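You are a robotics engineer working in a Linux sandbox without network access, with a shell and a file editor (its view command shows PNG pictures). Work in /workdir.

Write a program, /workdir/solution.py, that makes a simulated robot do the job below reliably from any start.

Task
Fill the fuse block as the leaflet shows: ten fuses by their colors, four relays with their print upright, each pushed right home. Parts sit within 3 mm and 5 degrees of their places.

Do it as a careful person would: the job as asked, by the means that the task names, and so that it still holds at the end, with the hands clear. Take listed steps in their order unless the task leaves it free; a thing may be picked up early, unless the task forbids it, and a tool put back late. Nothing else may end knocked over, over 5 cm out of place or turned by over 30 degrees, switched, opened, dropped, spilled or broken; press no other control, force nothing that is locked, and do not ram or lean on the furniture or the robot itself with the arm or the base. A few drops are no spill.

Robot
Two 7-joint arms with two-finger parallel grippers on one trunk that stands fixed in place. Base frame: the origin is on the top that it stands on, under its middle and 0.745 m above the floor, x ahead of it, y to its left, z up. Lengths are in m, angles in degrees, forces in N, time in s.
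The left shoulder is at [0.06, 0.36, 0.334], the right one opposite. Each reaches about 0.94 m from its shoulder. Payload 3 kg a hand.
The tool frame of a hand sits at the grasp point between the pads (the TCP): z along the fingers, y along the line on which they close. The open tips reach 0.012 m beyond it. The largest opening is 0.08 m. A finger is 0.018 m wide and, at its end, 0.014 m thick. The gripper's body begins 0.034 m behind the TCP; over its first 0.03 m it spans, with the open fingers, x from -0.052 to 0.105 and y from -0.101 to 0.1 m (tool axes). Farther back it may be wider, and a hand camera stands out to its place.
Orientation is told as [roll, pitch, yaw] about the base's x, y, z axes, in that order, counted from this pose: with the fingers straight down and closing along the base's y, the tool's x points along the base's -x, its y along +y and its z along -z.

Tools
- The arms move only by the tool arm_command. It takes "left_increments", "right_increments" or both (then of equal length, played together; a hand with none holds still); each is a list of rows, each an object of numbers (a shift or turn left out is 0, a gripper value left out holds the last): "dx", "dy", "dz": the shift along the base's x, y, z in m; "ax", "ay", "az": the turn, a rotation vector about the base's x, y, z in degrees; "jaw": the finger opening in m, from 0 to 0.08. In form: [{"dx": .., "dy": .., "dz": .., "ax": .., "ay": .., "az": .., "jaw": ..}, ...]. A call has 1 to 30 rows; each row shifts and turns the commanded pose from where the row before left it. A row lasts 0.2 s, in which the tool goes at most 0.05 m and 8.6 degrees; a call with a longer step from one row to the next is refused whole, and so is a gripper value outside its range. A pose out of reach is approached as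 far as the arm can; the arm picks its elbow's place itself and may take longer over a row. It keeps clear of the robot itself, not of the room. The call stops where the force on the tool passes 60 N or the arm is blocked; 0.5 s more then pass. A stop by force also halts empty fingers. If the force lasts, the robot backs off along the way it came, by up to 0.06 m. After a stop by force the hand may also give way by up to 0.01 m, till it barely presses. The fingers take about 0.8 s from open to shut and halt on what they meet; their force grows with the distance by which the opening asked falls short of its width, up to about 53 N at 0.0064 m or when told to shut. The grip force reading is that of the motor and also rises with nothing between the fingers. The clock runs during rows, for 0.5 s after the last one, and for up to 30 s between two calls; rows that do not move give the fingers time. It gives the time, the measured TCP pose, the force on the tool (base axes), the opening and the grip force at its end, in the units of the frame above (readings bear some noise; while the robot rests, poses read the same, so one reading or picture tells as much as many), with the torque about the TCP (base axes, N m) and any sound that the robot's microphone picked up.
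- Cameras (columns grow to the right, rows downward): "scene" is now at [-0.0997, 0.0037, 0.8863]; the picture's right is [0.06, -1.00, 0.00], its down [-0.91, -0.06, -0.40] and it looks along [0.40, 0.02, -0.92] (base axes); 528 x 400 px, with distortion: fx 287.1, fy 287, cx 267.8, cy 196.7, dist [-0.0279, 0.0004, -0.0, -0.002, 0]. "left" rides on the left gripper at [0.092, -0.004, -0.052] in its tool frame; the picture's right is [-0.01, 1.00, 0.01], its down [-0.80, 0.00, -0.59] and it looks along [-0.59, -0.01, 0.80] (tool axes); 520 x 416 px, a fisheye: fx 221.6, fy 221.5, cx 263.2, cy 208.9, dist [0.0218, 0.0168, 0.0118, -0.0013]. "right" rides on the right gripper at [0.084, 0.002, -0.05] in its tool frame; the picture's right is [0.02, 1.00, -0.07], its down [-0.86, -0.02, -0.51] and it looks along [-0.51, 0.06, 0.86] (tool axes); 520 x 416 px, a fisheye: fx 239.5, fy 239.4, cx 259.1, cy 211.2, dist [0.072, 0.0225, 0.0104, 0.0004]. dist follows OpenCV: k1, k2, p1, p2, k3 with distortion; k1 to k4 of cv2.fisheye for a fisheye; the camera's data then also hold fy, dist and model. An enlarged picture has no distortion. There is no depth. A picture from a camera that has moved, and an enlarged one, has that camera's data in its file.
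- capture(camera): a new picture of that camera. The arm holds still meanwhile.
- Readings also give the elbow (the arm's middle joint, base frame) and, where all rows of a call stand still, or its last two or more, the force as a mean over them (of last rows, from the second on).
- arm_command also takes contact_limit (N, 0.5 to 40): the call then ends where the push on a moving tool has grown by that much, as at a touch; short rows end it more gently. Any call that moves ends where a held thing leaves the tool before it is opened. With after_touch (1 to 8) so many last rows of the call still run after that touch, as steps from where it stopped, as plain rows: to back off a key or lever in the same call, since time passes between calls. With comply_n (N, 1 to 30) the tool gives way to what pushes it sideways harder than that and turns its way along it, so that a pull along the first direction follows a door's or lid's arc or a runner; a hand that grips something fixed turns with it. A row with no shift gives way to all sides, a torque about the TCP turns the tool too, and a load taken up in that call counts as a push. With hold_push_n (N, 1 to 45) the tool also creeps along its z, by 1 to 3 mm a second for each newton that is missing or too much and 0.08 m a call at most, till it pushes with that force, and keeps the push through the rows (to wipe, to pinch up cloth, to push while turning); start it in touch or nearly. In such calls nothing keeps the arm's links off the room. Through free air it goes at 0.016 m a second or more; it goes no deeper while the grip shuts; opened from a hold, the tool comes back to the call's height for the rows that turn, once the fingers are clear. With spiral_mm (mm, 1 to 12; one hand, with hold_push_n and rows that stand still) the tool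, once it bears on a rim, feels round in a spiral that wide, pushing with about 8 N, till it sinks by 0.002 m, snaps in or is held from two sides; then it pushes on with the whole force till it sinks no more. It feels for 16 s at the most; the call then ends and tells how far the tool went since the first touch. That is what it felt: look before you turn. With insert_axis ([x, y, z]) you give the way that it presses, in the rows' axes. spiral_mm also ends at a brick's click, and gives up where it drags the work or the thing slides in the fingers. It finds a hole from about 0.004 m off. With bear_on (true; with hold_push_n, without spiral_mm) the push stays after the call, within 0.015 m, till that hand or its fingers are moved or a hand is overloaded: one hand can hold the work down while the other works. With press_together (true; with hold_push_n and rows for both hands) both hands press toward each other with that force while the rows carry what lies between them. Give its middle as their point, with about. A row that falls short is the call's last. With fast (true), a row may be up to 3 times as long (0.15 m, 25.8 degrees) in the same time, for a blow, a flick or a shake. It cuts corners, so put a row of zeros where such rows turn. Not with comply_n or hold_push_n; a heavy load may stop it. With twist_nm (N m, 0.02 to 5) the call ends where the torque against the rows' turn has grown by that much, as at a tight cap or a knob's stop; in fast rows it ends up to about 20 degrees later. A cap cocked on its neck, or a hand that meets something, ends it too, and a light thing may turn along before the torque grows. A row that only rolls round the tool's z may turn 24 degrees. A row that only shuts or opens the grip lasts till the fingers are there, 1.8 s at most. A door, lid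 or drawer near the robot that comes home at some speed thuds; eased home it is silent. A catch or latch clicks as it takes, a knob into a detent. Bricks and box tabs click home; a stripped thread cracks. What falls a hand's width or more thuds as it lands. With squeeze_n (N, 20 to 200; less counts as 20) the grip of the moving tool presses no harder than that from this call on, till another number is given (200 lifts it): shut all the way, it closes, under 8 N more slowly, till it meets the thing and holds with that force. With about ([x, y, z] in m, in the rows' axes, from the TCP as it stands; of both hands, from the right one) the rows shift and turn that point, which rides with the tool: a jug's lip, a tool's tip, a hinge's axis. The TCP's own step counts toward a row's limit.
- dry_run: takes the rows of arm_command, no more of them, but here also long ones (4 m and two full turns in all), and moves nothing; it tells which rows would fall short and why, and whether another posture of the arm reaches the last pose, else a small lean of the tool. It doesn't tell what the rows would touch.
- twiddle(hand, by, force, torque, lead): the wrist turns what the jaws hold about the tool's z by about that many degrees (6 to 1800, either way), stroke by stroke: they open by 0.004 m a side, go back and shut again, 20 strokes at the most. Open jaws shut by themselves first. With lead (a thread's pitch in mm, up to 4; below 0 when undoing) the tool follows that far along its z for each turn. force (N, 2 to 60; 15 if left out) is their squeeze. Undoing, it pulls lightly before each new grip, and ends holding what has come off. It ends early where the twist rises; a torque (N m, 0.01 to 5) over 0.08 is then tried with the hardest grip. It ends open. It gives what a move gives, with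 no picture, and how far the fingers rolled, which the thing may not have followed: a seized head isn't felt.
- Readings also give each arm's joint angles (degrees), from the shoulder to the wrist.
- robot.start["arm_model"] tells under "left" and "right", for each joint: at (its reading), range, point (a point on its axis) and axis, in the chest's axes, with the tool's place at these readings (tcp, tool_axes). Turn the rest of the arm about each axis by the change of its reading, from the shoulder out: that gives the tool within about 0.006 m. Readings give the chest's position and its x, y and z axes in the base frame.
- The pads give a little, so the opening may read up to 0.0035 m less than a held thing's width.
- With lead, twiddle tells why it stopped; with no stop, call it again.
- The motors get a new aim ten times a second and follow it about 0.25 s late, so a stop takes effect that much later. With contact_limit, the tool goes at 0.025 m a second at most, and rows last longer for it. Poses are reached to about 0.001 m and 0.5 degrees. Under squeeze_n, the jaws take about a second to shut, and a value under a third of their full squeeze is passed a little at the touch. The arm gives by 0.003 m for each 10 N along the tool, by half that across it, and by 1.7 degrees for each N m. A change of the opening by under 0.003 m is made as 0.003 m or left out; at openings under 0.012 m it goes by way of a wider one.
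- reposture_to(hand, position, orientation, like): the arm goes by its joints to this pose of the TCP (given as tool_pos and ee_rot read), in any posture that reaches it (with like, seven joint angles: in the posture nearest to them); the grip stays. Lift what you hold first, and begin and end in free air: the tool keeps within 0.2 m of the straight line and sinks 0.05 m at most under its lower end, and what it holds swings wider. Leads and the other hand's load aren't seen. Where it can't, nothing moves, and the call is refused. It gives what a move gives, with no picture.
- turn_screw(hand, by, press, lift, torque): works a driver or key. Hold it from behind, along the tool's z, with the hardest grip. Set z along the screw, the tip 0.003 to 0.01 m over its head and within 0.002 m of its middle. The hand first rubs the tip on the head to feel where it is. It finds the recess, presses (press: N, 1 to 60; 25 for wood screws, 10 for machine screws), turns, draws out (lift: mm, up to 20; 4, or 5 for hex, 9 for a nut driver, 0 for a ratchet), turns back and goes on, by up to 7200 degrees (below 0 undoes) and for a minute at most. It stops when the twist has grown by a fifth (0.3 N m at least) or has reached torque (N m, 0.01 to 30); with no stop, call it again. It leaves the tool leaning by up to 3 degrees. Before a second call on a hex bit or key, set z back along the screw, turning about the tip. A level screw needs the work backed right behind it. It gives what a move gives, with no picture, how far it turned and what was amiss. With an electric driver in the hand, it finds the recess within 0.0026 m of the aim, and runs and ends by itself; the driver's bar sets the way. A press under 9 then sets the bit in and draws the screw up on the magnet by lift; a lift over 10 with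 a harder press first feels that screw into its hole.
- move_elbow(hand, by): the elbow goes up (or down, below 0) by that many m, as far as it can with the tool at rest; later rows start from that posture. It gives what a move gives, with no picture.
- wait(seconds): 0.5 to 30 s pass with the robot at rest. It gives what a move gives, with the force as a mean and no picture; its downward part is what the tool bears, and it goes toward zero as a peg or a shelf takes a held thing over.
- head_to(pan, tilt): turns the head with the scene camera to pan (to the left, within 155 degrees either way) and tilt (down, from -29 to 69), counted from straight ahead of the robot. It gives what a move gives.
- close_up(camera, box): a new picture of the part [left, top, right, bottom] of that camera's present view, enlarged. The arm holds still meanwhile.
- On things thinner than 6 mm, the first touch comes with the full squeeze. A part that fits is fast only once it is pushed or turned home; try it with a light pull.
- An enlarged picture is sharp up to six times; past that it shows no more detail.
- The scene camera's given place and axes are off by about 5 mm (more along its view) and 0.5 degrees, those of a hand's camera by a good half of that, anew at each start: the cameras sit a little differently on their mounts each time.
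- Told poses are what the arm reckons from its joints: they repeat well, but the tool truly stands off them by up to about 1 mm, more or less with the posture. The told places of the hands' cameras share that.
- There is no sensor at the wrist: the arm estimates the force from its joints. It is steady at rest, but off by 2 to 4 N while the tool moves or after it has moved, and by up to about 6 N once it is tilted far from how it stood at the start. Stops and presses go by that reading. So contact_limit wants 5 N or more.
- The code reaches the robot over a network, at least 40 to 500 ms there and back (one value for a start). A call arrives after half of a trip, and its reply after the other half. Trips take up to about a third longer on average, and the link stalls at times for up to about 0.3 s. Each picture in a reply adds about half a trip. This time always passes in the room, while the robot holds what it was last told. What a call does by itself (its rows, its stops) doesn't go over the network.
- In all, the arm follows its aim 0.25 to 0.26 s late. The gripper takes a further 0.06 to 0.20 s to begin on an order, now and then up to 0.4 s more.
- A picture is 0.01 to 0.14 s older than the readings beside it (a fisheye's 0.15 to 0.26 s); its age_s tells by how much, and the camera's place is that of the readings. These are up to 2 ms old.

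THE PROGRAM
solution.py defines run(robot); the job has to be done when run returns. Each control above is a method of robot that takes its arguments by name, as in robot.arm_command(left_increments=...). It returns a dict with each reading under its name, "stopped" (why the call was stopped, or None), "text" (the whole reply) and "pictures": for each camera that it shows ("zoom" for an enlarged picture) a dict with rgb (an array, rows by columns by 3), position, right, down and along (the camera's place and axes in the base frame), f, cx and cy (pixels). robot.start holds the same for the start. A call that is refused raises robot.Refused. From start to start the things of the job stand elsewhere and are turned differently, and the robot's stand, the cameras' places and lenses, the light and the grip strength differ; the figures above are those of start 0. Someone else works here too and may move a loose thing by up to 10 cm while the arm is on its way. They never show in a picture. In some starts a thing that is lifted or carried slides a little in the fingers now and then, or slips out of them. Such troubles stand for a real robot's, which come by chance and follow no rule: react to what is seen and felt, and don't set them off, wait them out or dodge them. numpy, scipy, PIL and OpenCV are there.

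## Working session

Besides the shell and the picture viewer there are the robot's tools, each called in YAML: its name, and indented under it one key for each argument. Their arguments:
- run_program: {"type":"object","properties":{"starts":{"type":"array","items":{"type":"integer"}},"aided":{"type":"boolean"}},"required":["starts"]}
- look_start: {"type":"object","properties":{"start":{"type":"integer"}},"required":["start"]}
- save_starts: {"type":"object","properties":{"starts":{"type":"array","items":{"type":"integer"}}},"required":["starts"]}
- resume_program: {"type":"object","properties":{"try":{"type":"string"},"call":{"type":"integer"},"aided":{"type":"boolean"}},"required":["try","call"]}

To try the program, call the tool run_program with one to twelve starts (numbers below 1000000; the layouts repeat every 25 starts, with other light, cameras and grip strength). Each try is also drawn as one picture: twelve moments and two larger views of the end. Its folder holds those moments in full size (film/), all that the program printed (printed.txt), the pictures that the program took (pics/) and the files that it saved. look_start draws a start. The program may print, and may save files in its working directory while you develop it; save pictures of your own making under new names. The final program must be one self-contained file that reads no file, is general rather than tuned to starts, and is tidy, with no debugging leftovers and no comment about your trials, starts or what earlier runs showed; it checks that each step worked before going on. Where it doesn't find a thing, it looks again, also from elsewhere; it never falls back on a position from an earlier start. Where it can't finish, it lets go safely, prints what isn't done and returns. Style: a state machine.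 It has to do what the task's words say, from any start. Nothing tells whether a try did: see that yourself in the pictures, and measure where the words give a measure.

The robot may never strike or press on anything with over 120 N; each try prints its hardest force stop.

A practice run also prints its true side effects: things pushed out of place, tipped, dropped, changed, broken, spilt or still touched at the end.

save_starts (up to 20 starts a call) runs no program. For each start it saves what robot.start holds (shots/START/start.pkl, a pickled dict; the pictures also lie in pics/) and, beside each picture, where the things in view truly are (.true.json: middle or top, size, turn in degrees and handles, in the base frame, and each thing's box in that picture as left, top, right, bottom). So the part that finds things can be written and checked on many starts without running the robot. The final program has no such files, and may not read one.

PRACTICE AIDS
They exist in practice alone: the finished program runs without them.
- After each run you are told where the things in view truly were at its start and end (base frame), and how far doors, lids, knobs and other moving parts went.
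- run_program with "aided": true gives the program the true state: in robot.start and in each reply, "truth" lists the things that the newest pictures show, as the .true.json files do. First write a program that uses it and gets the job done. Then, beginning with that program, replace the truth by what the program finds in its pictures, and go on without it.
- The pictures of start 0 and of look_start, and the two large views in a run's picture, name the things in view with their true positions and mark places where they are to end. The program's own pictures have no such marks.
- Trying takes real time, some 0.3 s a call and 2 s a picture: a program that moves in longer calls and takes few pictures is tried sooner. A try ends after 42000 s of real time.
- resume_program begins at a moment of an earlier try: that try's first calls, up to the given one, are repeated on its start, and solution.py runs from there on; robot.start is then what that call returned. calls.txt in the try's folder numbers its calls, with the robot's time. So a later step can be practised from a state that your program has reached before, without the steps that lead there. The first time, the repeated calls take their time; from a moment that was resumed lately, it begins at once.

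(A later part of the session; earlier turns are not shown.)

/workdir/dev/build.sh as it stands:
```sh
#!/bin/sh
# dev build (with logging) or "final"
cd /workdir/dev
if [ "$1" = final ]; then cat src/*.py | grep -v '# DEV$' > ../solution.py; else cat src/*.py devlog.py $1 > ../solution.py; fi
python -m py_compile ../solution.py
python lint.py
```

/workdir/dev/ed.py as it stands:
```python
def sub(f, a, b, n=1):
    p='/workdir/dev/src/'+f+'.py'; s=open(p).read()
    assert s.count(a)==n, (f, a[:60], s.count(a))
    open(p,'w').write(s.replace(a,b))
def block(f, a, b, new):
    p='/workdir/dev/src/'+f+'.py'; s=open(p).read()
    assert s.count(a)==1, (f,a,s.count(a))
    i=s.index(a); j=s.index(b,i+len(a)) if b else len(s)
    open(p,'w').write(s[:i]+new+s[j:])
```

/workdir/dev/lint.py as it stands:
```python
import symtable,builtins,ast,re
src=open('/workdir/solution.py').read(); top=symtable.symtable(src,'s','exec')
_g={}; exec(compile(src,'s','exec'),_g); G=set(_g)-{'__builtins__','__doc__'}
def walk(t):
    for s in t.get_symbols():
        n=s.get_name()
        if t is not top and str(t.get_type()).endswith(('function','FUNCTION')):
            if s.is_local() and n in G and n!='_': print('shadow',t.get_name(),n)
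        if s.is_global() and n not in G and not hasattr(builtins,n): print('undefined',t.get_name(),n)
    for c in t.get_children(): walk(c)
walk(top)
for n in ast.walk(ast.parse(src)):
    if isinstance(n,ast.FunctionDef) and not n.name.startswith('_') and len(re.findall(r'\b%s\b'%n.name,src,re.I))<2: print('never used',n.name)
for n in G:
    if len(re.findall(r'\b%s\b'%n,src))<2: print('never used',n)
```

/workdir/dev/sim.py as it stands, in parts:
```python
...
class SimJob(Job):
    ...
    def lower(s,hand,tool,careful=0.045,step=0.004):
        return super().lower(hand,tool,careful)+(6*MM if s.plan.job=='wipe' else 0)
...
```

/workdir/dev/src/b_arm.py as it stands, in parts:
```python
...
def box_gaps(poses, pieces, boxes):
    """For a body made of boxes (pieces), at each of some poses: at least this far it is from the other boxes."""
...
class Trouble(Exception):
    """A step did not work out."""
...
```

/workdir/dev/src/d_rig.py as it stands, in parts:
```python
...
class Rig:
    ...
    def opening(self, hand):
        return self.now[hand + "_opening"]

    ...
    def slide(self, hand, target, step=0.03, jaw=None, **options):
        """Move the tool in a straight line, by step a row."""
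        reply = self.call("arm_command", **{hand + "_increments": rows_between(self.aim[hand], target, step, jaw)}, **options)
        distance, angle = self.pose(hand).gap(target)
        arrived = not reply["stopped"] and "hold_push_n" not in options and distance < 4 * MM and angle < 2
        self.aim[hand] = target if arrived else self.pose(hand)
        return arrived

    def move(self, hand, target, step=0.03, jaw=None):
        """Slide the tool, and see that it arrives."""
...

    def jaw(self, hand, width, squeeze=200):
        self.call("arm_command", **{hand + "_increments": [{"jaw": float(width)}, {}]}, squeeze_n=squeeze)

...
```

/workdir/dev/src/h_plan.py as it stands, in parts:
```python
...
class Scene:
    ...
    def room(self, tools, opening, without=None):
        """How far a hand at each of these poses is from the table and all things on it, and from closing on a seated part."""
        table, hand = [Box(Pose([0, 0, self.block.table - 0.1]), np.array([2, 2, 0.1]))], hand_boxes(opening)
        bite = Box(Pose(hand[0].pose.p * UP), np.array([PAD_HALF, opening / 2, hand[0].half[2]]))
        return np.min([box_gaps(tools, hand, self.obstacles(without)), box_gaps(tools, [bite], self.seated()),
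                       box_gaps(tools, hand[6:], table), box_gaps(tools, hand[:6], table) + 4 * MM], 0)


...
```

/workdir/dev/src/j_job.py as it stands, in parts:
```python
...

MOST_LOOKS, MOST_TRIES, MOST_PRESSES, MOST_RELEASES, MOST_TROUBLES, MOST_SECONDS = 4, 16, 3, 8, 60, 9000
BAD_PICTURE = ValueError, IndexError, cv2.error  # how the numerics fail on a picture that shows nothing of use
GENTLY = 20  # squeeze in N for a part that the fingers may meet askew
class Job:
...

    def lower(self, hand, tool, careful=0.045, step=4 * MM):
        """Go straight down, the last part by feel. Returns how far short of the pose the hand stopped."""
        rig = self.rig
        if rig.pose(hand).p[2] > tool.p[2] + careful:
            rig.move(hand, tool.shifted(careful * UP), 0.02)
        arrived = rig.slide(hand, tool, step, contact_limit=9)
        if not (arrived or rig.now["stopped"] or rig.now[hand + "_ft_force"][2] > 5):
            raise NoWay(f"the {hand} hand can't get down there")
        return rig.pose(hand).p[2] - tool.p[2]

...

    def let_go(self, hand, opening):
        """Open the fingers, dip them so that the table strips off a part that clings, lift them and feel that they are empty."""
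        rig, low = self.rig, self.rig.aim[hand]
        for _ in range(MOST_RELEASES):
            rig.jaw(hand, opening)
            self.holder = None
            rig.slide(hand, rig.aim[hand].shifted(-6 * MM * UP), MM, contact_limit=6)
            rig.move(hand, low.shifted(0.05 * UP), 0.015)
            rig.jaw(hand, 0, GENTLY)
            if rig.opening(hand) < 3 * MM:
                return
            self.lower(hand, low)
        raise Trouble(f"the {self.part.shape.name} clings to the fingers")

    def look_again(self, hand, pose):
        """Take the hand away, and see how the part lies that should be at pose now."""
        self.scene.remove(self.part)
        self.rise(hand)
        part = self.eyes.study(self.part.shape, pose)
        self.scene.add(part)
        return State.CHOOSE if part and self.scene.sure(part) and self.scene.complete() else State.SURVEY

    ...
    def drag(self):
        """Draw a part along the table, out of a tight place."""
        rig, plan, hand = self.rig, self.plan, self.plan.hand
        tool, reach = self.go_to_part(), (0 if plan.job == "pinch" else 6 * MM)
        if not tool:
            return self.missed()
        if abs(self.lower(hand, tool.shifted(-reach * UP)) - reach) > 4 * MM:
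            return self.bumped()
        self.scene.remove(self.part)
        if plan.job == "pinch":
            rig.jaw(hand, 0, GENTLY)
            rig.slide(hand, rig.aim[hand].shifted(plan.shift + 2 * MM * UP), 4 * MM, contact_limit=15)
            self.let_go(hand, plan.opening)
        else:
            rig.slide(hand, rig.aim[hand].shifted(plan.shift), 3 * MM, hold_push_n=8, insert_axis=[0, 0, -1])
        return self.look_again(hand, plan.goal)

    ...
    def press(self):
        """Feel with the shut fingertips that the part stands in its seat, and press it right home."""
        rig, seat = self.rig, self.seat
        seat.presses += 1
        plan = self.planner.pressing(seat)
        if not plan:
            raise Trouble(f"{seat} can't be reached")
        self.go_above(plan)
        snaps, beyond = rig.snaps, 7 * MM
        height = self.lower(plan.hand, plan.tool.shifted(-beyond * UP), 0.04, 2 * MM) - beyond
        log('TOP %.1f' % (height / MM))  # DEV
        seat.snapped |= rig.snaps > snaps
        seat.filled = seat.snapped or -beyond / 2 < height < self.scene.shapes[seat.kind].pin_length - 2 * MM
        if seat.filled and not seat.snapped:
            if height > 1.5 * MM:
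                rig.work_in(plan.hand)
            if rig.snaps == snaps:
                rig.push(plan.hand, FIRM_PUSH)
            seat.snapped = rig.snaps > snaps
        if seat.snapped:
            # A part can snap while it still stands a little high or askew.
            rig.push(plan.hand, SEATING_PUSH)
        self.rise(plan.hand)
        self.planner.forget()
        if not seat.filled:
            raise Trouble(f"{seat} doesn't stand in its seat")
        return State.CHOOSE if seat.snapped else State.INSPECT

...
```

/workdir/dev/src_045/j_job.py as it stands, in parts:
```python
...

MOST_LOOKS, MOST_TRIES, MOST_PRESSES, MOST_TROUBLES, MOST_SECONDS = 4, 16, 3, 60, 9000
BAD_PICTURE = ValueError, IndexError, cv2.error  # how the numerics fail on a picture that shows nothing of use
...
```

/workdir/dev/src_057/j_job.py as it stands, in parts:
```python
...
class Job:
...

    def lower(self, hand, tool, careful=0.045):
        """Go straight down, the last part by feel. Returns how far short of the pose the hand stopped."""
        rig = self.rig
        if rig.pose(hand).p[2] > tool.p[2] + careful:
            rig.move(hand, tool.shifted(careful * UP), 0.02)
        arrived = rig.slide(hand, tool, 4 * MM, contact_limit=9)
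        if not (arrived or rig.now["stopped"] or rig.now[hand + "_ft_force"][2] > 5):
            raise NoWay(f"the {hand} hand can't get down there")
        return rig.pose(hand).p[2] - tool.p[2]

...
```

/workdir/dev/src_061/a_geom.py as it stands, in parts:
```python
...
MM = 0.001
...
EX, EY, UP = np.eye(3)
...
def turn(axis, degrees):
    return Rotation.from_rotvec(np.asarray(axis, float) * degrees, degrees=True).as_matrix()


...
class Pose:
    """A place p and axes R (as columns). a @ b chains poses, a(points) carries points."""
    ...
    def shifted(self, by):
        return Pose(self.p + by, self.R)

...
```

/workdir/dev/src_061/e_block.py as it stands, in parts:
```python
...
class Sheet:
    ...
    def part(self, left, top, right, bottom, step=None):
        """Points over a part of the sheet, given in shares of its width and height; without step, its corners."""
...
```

```bash
cd /workdir/dev; tail -42 ../runs/064_start4023/log.txt | cut -c1-175
```

```text
   #37 2015.4 arm_c l [0.2066, 0.0367, 0.0177] [0.2, -1.2, 1.1] 0.0471 [2.2, 0.2, 0.6] [69, 18, -3, 160, 0, 0, 68]  
   #38 2017.6 arm_c l [0.2067, 0.037, 0.0057] [0.2, -1.2, 1.1] 0.0471 [4.0, 1.2, 0.6] [69, 21, -3, 159, 0, -1, 67]  
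   #39 2019.3 arm_c l [0.2067, 0.037, 0.0057] [0.2, -1.2, 1.1] 0.0321 [4.0, 1.2, 0.7] [69, 21, -3, 159, 0, -1, 67]  
   #40 2020.3 arm_c l [0.21, 0.0321, 0.0177] [0.2, -1.2, 0.4] 0.0321 [3.2, 1.4, 0.4] [69, 18, -3, 159, 0, 1, 67]  
   #41 2026.9 wait r [0.2998, -0.6198, 0.36] [0.1, 0.0, 0.2] 0.0453 [-2.4, -0.1, -0.1] [-37, -36, -9, 148, -5, 67, -42]  
   #42 2029.3 arm_c l [0.2101, 0.0315, 0.0056] [0.2, -1.2, 0.1] 0.0321 [1.9, -1.1, 4.8] [69, 21, -3, 158, 0, 0, 67]  
   #43 2030.9 arm_c l [0.2101, 0.0316, 0.0056] [0.2, -1.2, 0.1] 0.044 [2.5, -1.0, 1.9] [69, 21, -3, 158, 0, 0, 67]  
   #44 2032.0 arm_c l [0.21, 0.0315, 0.0055] [0.2, -1.1, 0.1] 0.044 [1.7, -0.1, 0.9] [69, 21, -3, 158, 0, 0, 67]  stopped in row 2 (left hand): TOUCH; the commanded pose now l
   #45 2033.2 arm_c l [0.2095, 0.0324, 0.0262] [0.6, -1.4, 0.1] 0.044 [0.9, 1.5, -0.7] [71, 16, -5, 160, 0, 2, 67]  
   #46 close_up left [110, 110, 410, 410] wall 69 cpu 0
   #47 2034.6 arm_c l [0.2095, 0.0318, 0.014] [0.8, 10.5, 0.2] 0.044 [3.8, -0.1, -0.1] [40, 20, 20, 156, 9, 10, 51]  
   #48 2037.5 arm_c l [0.2093, 0.0314, 0.0051] [0.7, 10.5, 0.2] 0.044 [3.4, 1.6, 0.4] [41, 22, 19, 155, 8, 8, 52]  stopped in row 12 (left hand): TOUCH; the commanded pose now
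   #49 2038.7 arm_c l [0.2099, 0.0319, 0.0258] [0.4, -0.7, 0.4] 0.044 [-0.1, -1.2, 0.1] [68, 17, -2, 160, 0, 3, 66]  
   #50 close_up left [110, 110, 410, 410] wall 74 cpu 0
== RESULT 0.8/-0.4/-1.8/w32.1 0C 12f 
   #51 close_up left [110, 110, 410, 410] wall 75 cpu 0
   #52 2040.3 arm_c l [0.2077, 0.0372, 0.018] [0.3, -1.0, 0.9] 0.0471 [2.2, -1.4, -0.4] [69, 18, -3, 160, 0, 0, 66]  
   #53 2042.5 arm_c l [0.2079, 0.037, 0.006] [0.3, -1.0, 0.9] 0.0471 [0.3, -0.1, 0.5] [69, 21, -2, 159, 0, -1, 66]  
   #54 2044.2 arm_c l [0.2078, 0.0371, 0.0059] [0.3, -1.0, 0.9] 0.0319 [0.4, -0.4, 0.6] [69, 21, -2, 159, 0, -1, 66]  
   #55 2045.2 arm_c l [0.2098, 0.032, 0.0178] [0.3, -1.0, 0.4] 0.0319 [2.6, -0.7, -0.9] [69, 18, -3, 159, 0, 1, 66]  
   #56 2051.8 wait r [0.2998, -0.6198, 0.36] [0.1, 0.0, 0.2] 0.0453 [-2.6, -0.1, 0.1] [-37, -36, -9, 148, -5, 67, -42]  
   #57 2054.3 arm_c l [0.2101, 0.0318, 0.0058] [0.3, -1.0, 0.4] 0.0319 [1.3, -0.3, 0.7] [69, 21, -2, 158, 0, 0, 66]  stopped in row 9 (left hand): TOUCH; the commanded pose no
   #58 2055.9 arm_c l [0.2101, 0.0318, 0.0057] [0.3, -1.0, 0.4] 0.044 [1.2, -0.2, 0.6] [69, 21, -2, 158, 0, 0, 66]  
   #59 2057.8 arm_c l [0.2098, 0.0317, 0.0035] [0.3, -1.0, -0.1] 0.044 [2.4, -0.6, 1.0] [68, 22, -2, 158, 0, -1, 65]  stopped in row 6 (left hand): TOUCH; the commanded pose n
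   #60 2058.9 arm_c l [0.2089, 0.0325, 0.0255] [0.3, -1.0, -0.1] 0.044 [3.5, 1.4, -2.1] [70, 17, -3, 160, 0, 2, 65]  
   #61 close_up left [110, 110, 410, 410] wall 92 cpu 0
== RESULT 0.8/-0.4/-1.8/w31.9 0f 
   #62 close_up left [110, 110, 410, 410] wall 93 cpu 0
   #63 2060.6 arm_c l [0.2145, 0.0321, 0.0187] [0.3, -1.0, -0.6] 0.0469 [1.9, 0.1, -0.4] [68, 18, -3, 159, 0, 1, 64]  
   #64 2062.8 arm_c l [0.2148, 0.0321, 0.0071] [0.3, -1.0, -0.6] 0.0469 [3.2, 1.3, 0.6] [68, 21, -2, 158, 0, 0, 64]  
   #65 2063.8 arm_c l [0.2148, 0.0313, 0.0093] [0.4, -0.8, -0.6] 0.0198 [3.1, 0.5, 4.1] [68, 20, -2, 158, 0, 0, 64]  stopped in row 1 (left hand): the force on the tool passed
   #66 2064.8 arm_c l [0.2136, 0.0322, 0.0192] [0.4, -0.9, 0.0] 0.0198 [1.4, 0.0, -1.7] [68, 18, -3, 159, 0, 1, 65]  
   #67 2071.4 wait r [0.2998, -0.6199, 0.36] [0.1, 0.0, 0.2] 0.0453 [-3.2, -1.0, 0.4] [-37, -36, -9, 148, -5, 67, -42]  
   #68 2073.8 arm_c l [0.214, 0.0316, 0.0093] [0.4, -0.8, 0.0] 0.0198 [3.1, 2.2, 0.9] [68, 20, -2, 158, 0, 0, 65]  stopped in row 9 (left hand): TOUCH; the commanded pose now 
   #69 2075.0 arm_c l [0.2139, 0.0318, 0.0093] [0.4, -0.9, 0.0] 0.0438 [1.8, 0.1, 1.1] [68, 20, -2, 158, 0, 0, 65]  
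   #70 2077.6 arm_c l [0.2134, 0.0317, 0.0035] [0.1, -1.3, 0.0] 0.0438 [2.3, 2.2, 2.2] [69, 22, -3, 158, 1, -1, 65]  stopped in row 9 (left hand): TOUCH; the commanded pose no
   #71 2078.9 arm_c l [0.2124, 0.0322, 0.027] [0.5, -1.2, 0.3] 0.0438 [2.6, -0.3, 0.4] [71, 16, -4, 160, 1, 3, 65]  
   #72 close_up left [110, 110, 410, 410] wall 110 cpu 0
== RESULT -2.9/0.8/1.7/w19.8 0f 
   #73 2080.0 arm_c l [0.2127, 0.0323, 0.0269] [0.5, -1.2, 0.3] 0.0438 [3.1, -0.1, 0.0] [71, 16, -4, 160, 1, 3, 65]  
   #74 2085.8 arm_c l [0.2132, 0.0316, 0.0038] [0.5, -1.2, 0.3] 0.0438 [2.7, 1.9, 1.3] [69, 22, -3, 158, 1, 0, 65]  stopped in row 26 (left hand): TOUCH; the commanded pose no
   #75 2087.0 arm_c l [0.2131, 0.0324, 0.0264] [0.5, -1.2, 0.3] 0.0438 [3.0, 1.3, -2.3] [71, 17, -4, 160, 1, 3, 65]  
```

```bash
cd /workdir/dev; grep -A9 "^== DRAG" ../runs/062_start4023/log.txt | sed -n 1,22p | cut -c1-260; python - <<'E'
from ed import *
block('j_job','    def let_go(self, hand, opening):','    def look_again(','''    def let_go(self, hand, opening):
        """Open the fingers, dip them so that the table strips off a part that clings, lift them and feel that they are empty.

        If they aren't, they dip at a slant where there is room for that, which twists the part off its pad."""
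        rig, low = self.rig, self.rig.aim[hand]
        for slant in (0, 12, -12, 12, -12, 20, -20, 20, -20):
            rig.jaw(hand, opening)
            self.holder = None
            slanted = low @ Pose(R=turn(EY, slant))
            if slant and self.scene.room([slanted], opening, self.part)[0] > MM:
                rig.slide(hand, slanted.shifted(8 * MM * UP), MM)
            rig.slide(hand, Pose(low.p - 6 * MM * UP, rig.aim[hand].R), MM, contact_limit=6)
            rig.move(hand, low.shifted(0.05 * UP), 0.015)
            rig.jaw(hand, 0, GENTLY)
            if rig.opening(hand) < 3 * MM:
                return
            self.lower(hand, low)
        raise Trouble(f"the {self.part.shape.name} clings to the fingers")

''')
sub('j_job','MOST_LOOKS, MOST_TRIES, MOST_PRESSES, MOST_RELEASES, MOST_TROUBLES, MOST_SECONDS = 4, 16, 3, 8, 60, 9000','MOST_LOOKS, MOST_TRIES, MOST_PRESSES, MOST_TROUBLES, MOST_SECONDS = 4, 16, 3, 60, 9000')
sub('j_job','def lower(self, hand, tool, careful=0.045, step=4 * MM):','def lower(self, hand, tool, careful=0.045):')
sub('j_job','arrived = rig.slide(hand, tool, step, contact_limit=9)','arrived = rig.slide(hand, tool, 2 * MM, contact_limit=9)')
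sub('j_job','plan.tool.shifted(-beyond * UP), 0.04, 2 * MM)','plan.tool.shifted(-beyond * UP), 0.04)')
sub('j_job','rig.slide(hand, rig.aim[hand].shifted(plan.shift + 2 * MM * UP), 4 * MM, contact_limit=15)','rig.creep(hand, plan.shift + 2 * MM * UP, contact_limit=15)')
sub('j_job','rig.slide(hand, rig.aim[hand].shifted(plan.shift), 3 * MM, hold_push_n=8, insert_axis=[0, 0, -1])','rig.creep(hand, plan.shift, hold_push_n=8, insert_axis=[0, 0, -1])')
sub('d_rig','''    def jaw(self, hand, width, squeeze=200):''','''    def creep(self, hand, shift, **options):
        """Slide the tool so slowly that meeting something is no blow."""
        count = int(np.ceil(np.linalg.norm(shift) / 0.035))
        for _ in range(count):
            self.slide(hand, self.aim[hand].shifted(shift / count), MM, **options)
            if self.now["stopped"]:
                break

    def jaw(self, hand, width, squeeze=200):''')
sub('h_plan','''        """How far a hand at each of these poses is from the table and all things on it, and from closing on a seated part."""''','''        """How far a hand at each of these poses is from the table and all things on it, and from closing on a seated part.

        Bulky things get a wider berth, as they may overhang the place that they cover."""''')
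sub('h_plan','''                       box_gaps(tools, hand[6:], table), box_gaps(tools, hand[:6], table) + 4 * MM], 0)''','''                       box_gaps(tools, hand[6:], table), box_gaps(tools, hand[:6], table) + 4 * MM,
                       box_gaps(tools, hand, self.bulky) - 0.025], 0)''')
E
grep -n "def box_gaps" -A22 src/a_geom.py; cat sim.py | head -70
```

```text
== DRAG fuse 6 from the left
   #1435 2252.1 repos l [0.5389, 0.4645, 0.1335] [14.6, 7.4, -22.1] 0.0405 [3.9, -0.8, -1.7] [-7, 10, -2, 139, -30, 32, -6] dq 1 
   #1436 dry every row is in reach
   #1437 2253.4 arm_c l [0.5391, 0.4645, 0.1336] [14.5, 7.3, -22.3] 0.0801 [3.9, -2.2, -0.8] [-7, 10, -2, 139, -30, 32, -7]  
   #1438 close_up left [120, 124, 249, 262] wall 2060 cpu 145
CONFIRM 0.42 0.38 [ 0.1 -0.4  0. ]
   #1439 2254.9 arm_c l [0.5396, 0.4637, 0.0653] [14.5, 7.0, -23.2] 0.0801 [3.5, 0.2, 1.7] [-6, 20, -5, 137, -37, 23, 0]  
   #1440 2258.1 arm_c l [0.5398, 0.4627, 0.0253] [14.3, 7.0, -23.3] 0.0801 [2.5, -0.2, 1.5] [-4, 27, -7, 135, -40, 19, 2]  stopped in row 12 (left hand): TOUCH; the commanded pose now lies on the row's line, as far along as the tool got
   #1441 2262.0 arm_c l [0.5403, 0.4152, 0.0251] [14.2, 7.2, -23.1] 0.0792 [4.0, 3.7, 8.6] [0, 26, -5, 135, -39, 21, 7]  
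   #1442 2264.2 arm_c l [0.5392, 0.4139, 0.1296] [14.7, 7.2, -23.0] 0.0801 [2.1, -2.1, -2.3] [-2, 10, -1, 139, -30, 33, -2]  
--
== DRAG fuse 6 from the left
   #1451 2286.6 repos l [0.5321, 0.3231, 0.125] [0.0, 2.5, 10.5] 0.0801 [2.4, 0.5, -0.5] [3, 9, 1, 141, 0, 31, 14] dq 3 
   #1452 dry every row is in reach
   #1453 2287.5 arm_c l [0.5322, 0.3229, 0.125] [0.1, 2.6, 10.5] 0.0801 [2.6, 0.5, -0.4] [3, 10, 1, 140, 0, 31, 14]  
   #1454 close_up left [236, 108, 375, 248] wall 2099 cpu 158
CONFIRM 0.63 0.50 [-0.4  0.7  0. ]
   #1455 2289.1 arm_c l [0.5306, 0.3241, 0.0485] [0.1, 2.6, 10.0] 0.0801 [-0.5, -1.1, 0.5] [5, 21, -1, 139, 2, 21, 12]  
   #1456 2292.1 arm_c l [0.5309, 0.3242, 0.0119] [0.2, 2.5, 10.0] 0.0801 [3.6, 1.6, 1.8] [5, 27, 0, 138, 2, 16, 12]  stopped in row 12 (left hand): TOUCH; the commanded pose now lies on the row's line, as far along as the tool got
   #1457 2296.1 arm_c l [0.4855, 0.3108, 0.0113] [0.5, 2.0, 9.6] 0.0801 [5.4, 2.1, 4.9] [8, 24, -1, 146, 2, 11, 14]  
   #1458 2298.4 arm_c l [0.4828, 0.3106, 0.1215] [0.1, 2.3, 9.6] 0.0801 [0.2, 1.5, -0.8] [8, 4, -1, 150, 1, 27, 14]  
--
"""Offline kinematic run of the whole Job with ideal perception. usage: sim.py <0|1|runs..> [-s seed] [-v]"""
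from fake import *
import lib
V='-v' in sys.argv
def log(*a):
    if V: print(*a,flush=True)
lib.log=log; lib.print=lambda *a: None
class Refused(Exception): pass
class Kin:
    Refused=Refused
    def __init__(s,rig): s.rig=rig; s.q={h:rig.parked[h].copy() for h in HANDS}; s.P={h:PARKED[h] for h in HANDS}; s.o={h:0.08 for h in HANDS}; s.t=0; s.carry=[]; s.job=None
    def reply(s,text=''):
        o=dict(stopped=None,text=text,time_s=s.t)
        for h in HANDS:
            o[h+'_tool_pos']=s.P[h].p; o[h+'_ee_rot']=Rotation.from_matrix(s.P[h].R@FINGERS_DOWN).as_euler('xyz',degrees=True); o[h+'_joint angles']=s.q[h]
            o[h+'_opening']=s.o[h]; o[h+'_finger_force']=0; o[h+'_ft_force']=[0,0,0]
        return o
    def reposture_to(s,hand,position,orientation,like):
        if s.job.holder==hand: s.carry.append(s.rig.chain[hand].tools(np.linspace(s.q[hand],like,8))[0])
        s.q[hand]=np.array(like); s.P[hand]=Pose(position,hand_axes(*orientation[::-1])); s.t+=2.6; return s.reply()
    def arm_command(s,**k):
        h='left' if 'left_increments' in k else 'right'; c=s.rig.chain[h]; s.t+=0.9
        for r in k[h+'_increments']:
            g=lambda *n:np.array([r.get(x,0) for x in n]); P=Pose(s.P[h].p+g('dx','dy','dz'),turn(g('ax','ay','az'),1)@s.P[h].R); s.t+=0.2
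            m=lib.JOINT_MARGIN; lib.JOINT_MARGIN=m*0.3; q,ok=c.solve(P.p[None],P.R[None],s.q[h][None],True); lib.JOINT_MARGIN=m
            s.short=not ok[0]
            if not ok[0]: break
            s.q[h]=q[0]; s.P[h]=P; s.o[h]=r.get('jaw',s.o[h])
        return s.reply('heard: snap' if 'spiral_mm' in k else '')
    def dry_run(s,**k):
        keep=dict(s.q),dict(s.P),s.t; h='left' if 'left_increments' in k else 'right'; s.arm_command(**k); ok=s.P[h].gap(keep[1][h])[0]<1e-4 and not s.short; s.q,s.P,s.t=keep
        if not ok: s.job.ev.append('dry')
        return dict(text='ok' if ok else 'would fall short')
class SimEyes(Eyes):
    def close_up(s,hand,centre,reach):
        class P: pose=s.rig.pose(hand)@s.rig.mount[hand].told
        return P
    def confirm(s,hand,part): return True
    def study(s,shape,pose):
        n=len(s.views_of(pose.p)); p=s.job.part; new=Part(shape,pose,0.7,p.colour,True)
        if n<3: s.job.ev.append('v%d'%n)
        s.job.world[s.job.world.index(p)]=new; return new
    def survey(s,attempt): s.scene.parts=[p for p in s.job.world]; s.job.ev.append('S')
class SimJob(Job):
    def holds(s,hand,grip): return s.rig.opening(hand)==0
    def look_at_grip(s,hands=None): s.part.print_read=True
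    def lower(s,hand,tool,careful=0.045,step=0.004):
        return super().lower(hand,tool,careful)+(6*MM if s.plan.job=='wipe' else 0)
    def inspect(s):
        for t in s.scene.seats: t.home=t.filled
        return State.FINISH
    def after_trouble(s,state):
        s.ev.append('T(%s:%s)'%(state.name,sys.exc_info()[1])); return super().after_trouble(state) if s.troubles<6 else State.END
for nm,tg in dict(lay='L',drag='D',hand_over='h',insert='').items():
    def mk(nm,tg):
        def f(s):
            r=getattr(Job,nm)(s)
            if nm=='insert':
                if s.seat.filled: s.world.remove(s.part); s.ev.append('. ')
            else: s.ev.append(tg if nm!='drag' else 'P' if s.plan.job=='pinch' else 'W')
            return r
        return f
    setattr(SimJob,nm,mk(nm,tg))
def make(r,seed):
    _,rig,sc,pl=setup(r); rnd=np.random.default_rng(seed); sc.spots=sc.spots[np.min([box.distance(sc.spots) for box in sc.clutter + TRUNK], 0) > 0.035]
    b=Box(Pose([0.31,sc.block.pose.p[1]+0.62,0]),np.array([0.14,0.09,0.15])); sc.bulky=[b]; rig.obstacles.append(b)
    if seed:
        for kind in ('fuse','relay'):
            ps=[p for p in sc.parts if p.shape.name==kind]; cols=[p.colour for p in ps]
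            for p,i in zip(ps,rnd.permutation(len(ps))):
```

```bash
cd /workdir/dev; grep -n "def box_gaps" -A22 src/*.py | cut -c1-170; ./build.sh | grep -v "undefined top"; export OMP_NUM_THREADS=1; (timeout 550 python sim.py 012_start2 > a.txt 2>&1 & timeout 550 python sim.py 012_start11 > b.txt 2>&1; wait); tail -5 a.txt; tail -5 b.txt
```

```text
src/b_arm.py:149:def box_gaps(poses, pieces, boxes):
src/b_arm.py-150-    """For a body made of boxes (pieces), at each of some poses: at least this far it is from the other boxes."""
src/b_arm.py-151-    R = np.array([pose.R for pose in poses])
src/b_arm.py-152-    middles = np.array([pose([piece.pose.p for piece in pieces]) for pose in poses])
src/b_arm.py-153-    halves = np.array([piece.half for piece in pieces])
src/b_arm.py-154-    gaps = np.full(len(poses), 0.05)
src/b_arm.py-155-    for box in boxes:
src/b_arm.py-156-        near = np.flatnonzero((box.distance(middles) - np.linalg.norm(halves, axis=1)).min(1) < gaps)
src/b_arm.py-157-        own = R[near].transpose(0, 2, 1)
src/b_arm.py-158-        crossed = unit(np.cross(own[:, :, None], box.pose.R.T) + 1e-9).reshape(-1, 9, 3)
src/b_arm.py-159-        axes = np.hstack([own, np.broadcast_to(box.pose.R.T, own.shape), crossed])
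src/b_arm.py-160-        apart = abs(axes @ (middles[near] - box.pose.p).transpose(0, 2, 1))
src/b_arm.py-161-        apart -= abs(axes @ R[near]) @ halves.T + abs(axes @ box.pose.R) @ box.half[:, None]
src/b_arm.py-162-        gaps[near] = np.minimum(gaps[near], apart.max(1).min(1))
src/b_arm.py-163-    return gaps
src/b_arm.py-164-
src/b_arm.py-165-
src/b_arm.py-166-def drum(x, y, radius, top):
src/b_arm.py-167-    half = np.array([radius, radius * np.tan(np.radians(15)), top / 2 + 0.01])
src/b_arm.py-168-    return [Box(Pose([x, y, top - half[2]], turn(UP, yaw)), half) for yaw in range(0, 180, 30)]
src/b_arm.py-169-
src/b_arm.py-170-
src/b_arm.py-171-# The camera mast with its bar; then also its foot, and the room kept round the arms' feet, with their plates.
2 14/14 cpu111 sim1828 carry 11m x0.11..0.53 y-0.29..0.41 z0.27 WWLh. . Lh. Lh. Lh. PLh. Lh. Lh. Lh. . h. . . . 
11 14/14 cpu156 sim1722 carry 7m x0.17..0.54 y-0.32..0.31 z0.20 PWPPPh. h. h. Lh. . . . h. Lh. Lh. h. . h. Lh. 
```

run_program:
  starts: [5002,5004,5011,5015,5016,5017,5018,5019,5020,5021,5022,5023]

```text
start 5002: the simulator could not run this start; take another

start 5004: the simulator could not run this start; take another

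start 5011: the simulator could not run this start; take another

start 5015: the simulator could not run this start; take another

start 5016: the simulator could not run this start; take another

start 5017: the simulator could not run this start; take another

start 5018: the simulator could not run this start; take another

start 5019: the simulator could not run this start; take another

start 5020: the simulator could not run this start; take another

start 5021: the simulator could not run this start; take another

start 5022: the simulator could not run this start; take another

start 5023: the simulator could not run this start; take another
```

```bash
cd /workdir; df -h . /tmp | cat; du -sh runs; ls runs | tail -5; python -c "import ast;ast.parse(open('solution.py').read())"; wc solution.py; free -g | head -2
```

```text
Filesystem      Size  Used Avail Use% Mounted on
/dev/vda        252G   40G   42G  49% /
/dev/vda        252G   40G   42G  49% /
38G	runs
065_start5019
065_start5020
065_start5021
065_start5022
065_start5023
  2337  15047 122829 solution.py
               total        used        free      shared  buff/cache   available
Mem:               3           0           2           0           0           3
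```

```bash
cd /workdir; ls -la runs/065_start5002 runs/065_start5023 | head -30; du -sh runs/065_* | head -12; df -i . | cat
```

```text
runs/065_start5002:
total 9232
drwxr-xr-x   4 agent agent   4096 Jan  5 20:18 .
drwxr-xr-x 193 agent agent  12288 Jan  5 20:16 ..
drwxr-xr-x   2 agent agent   4096 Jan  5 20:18 .link
-rw-r--r--   1 agent agent   3727 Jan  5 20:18 log.txt
-rw-r--r--   1 agent agent 651624 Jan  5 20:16 p0007.pkl
-rw-r--r--   1 agent agent 651621 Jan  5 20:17 p0010.pkl
-rw-r--r--   1 agent agent 651622 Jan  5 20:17 p0012.pkl
-rw-r--r--   1 agent agent 813761 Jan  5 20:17 p0013.pkl
-rw-r--r--   1 agent agent 813762 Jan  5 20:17 p0015.pkl
-rw-r--r--   1 agent agent 813767 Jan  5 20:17 p0017.pkl
-rw-r--r--   1 agent agent 813770 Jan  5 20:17 p0019.pkl
-rw-r--r--   1 agent agent 813761 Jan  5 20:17 p0021.pkl
-rw-r--r--   1 agent agent 813765 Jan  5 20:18 p0024.pkl
-rw-r--r--   1 agent agent 813758 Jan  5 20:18 p0029.pkl
-rw-r--r--   1 agent agent 813754 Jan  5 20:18 p0031.pkl
-rw-r--r--   1 agent agent 813771 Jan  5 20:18 p0033.pkl
drwxr-xr-x   2 agent agent   4096 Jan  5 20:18 pics
-rw-r--r--   1 agent agent      0 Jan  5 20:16 printed.txt
-rw-r--r--   1 agent agent 122829 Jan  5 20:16 solution.py

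runs/065_start5023:
total 18788
drwxr-xr-x   4 agent agent   4096 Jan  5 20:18 .
drwxr-xr-x 193 agent agent  12288 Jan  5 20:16 ..
drwxr-xr-x   2 agent agent   4096 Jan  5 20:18 .link
-rw-r--r--   1 agent agent   5596 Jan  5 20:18 log.txt
-rw-r--r--   1 agent agent 651622 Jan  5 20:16 p0007.pkl
-rw-r--r--   1 agent agent 651618 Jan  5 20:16 p0010.pkl
14M	runs/065_start5002
17M	runs/065_start5004
22M	runs/065_start5011
21M	runs/065_start5015
41M	runs/065_start5016
15M	runs/065_start5017
40M	runs/065_start5018
41M	runs/065_start5019
28M	runs/065_start5020
40M	runs/065_start5021
23M	runs/065_start5022
29M	runs/065_start5023
Filesystem       Inodes  IUsed    IFree IUse% Mounted on
/dev/vda       16777216 142702 16634514    1% /
```

```bash
cd /workdir; for d in runs/065_*; do echo "$d $(tail -1 $d/log.txt | cut -c1-110) $(stat -c %y $d/log.txt | cut -c12-19)"; done; ps aux --sort=-%mem | head -6 | cut -c1-160
```

```text
runs/065_start5002 == READ_LEAFLET  20:18:34
runs/065_start5004 == READ_LEAFLET  20:18:36
runs/065_start5011    #46 93.0 repos r [0.3324, -0.4082, 0.3613] [-4.2, 25.5, -3.2] 0.0799 [-0.9, -0.4, -0.4] [-5, -33, 0, 143, - 20:18:33
runs/065_start5015    #45 close_up right [170, 0, 357, 172] wall 137 cpu 18 20:18:33
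runs/065_start5016 CAND fuse [ 0.223 -0.38   0.011] 0.40 20:18:43
runs/065_start5017    #34 close_up left [206, 186, 313, 228] wall 101 cpu 14 20:18:29
runs/065_start5018 CAND relay [ 0.184 -0.428  0.007] 0.37 20:18:39
runs/065_start5019 CAND fuse [0.261 0.093 0.018] 0.45 20:18:39
runs/065_start5020    #53 close_up right [173, 131, 355, 306] wall 137 cpu 19 20:18:33
runs/065_start5021 CAND fuse [0.27  0.113 0.022] 0.57 20:18:46
runs/065_start5022    #47 close_up right [169, 106, 355, 291] wall 107 cpu 17 20:18:32
runs/065_start5023    #53 close_up right [169, 127, 358, 309] wall 135 cpu 19 20:18:32
USER       PID %CPU %MEM    VSZ   RSS TTY      STAT START   TIME COMMAND
root         1  0.4  0.3  67592 15644 ?        S<Ll Jan04   9:49 /process_api --firecracker-init --addr 0.0.0.0:2024 --max-ws-buffer-size 32768 --block-local-co
agent      450  0.0  0.1   6176  5140 ?        Ss   Jan04   0:01 bash /dev/fd/3
agent    20009  0.0  0.1   7112  4188 ?        R    20:19   0:00 ps aux --sort=-%mem
agent    19934  0.0  0.0   6176  3396 ?        S    20:19   0:00 bash /dev/fd/3
```

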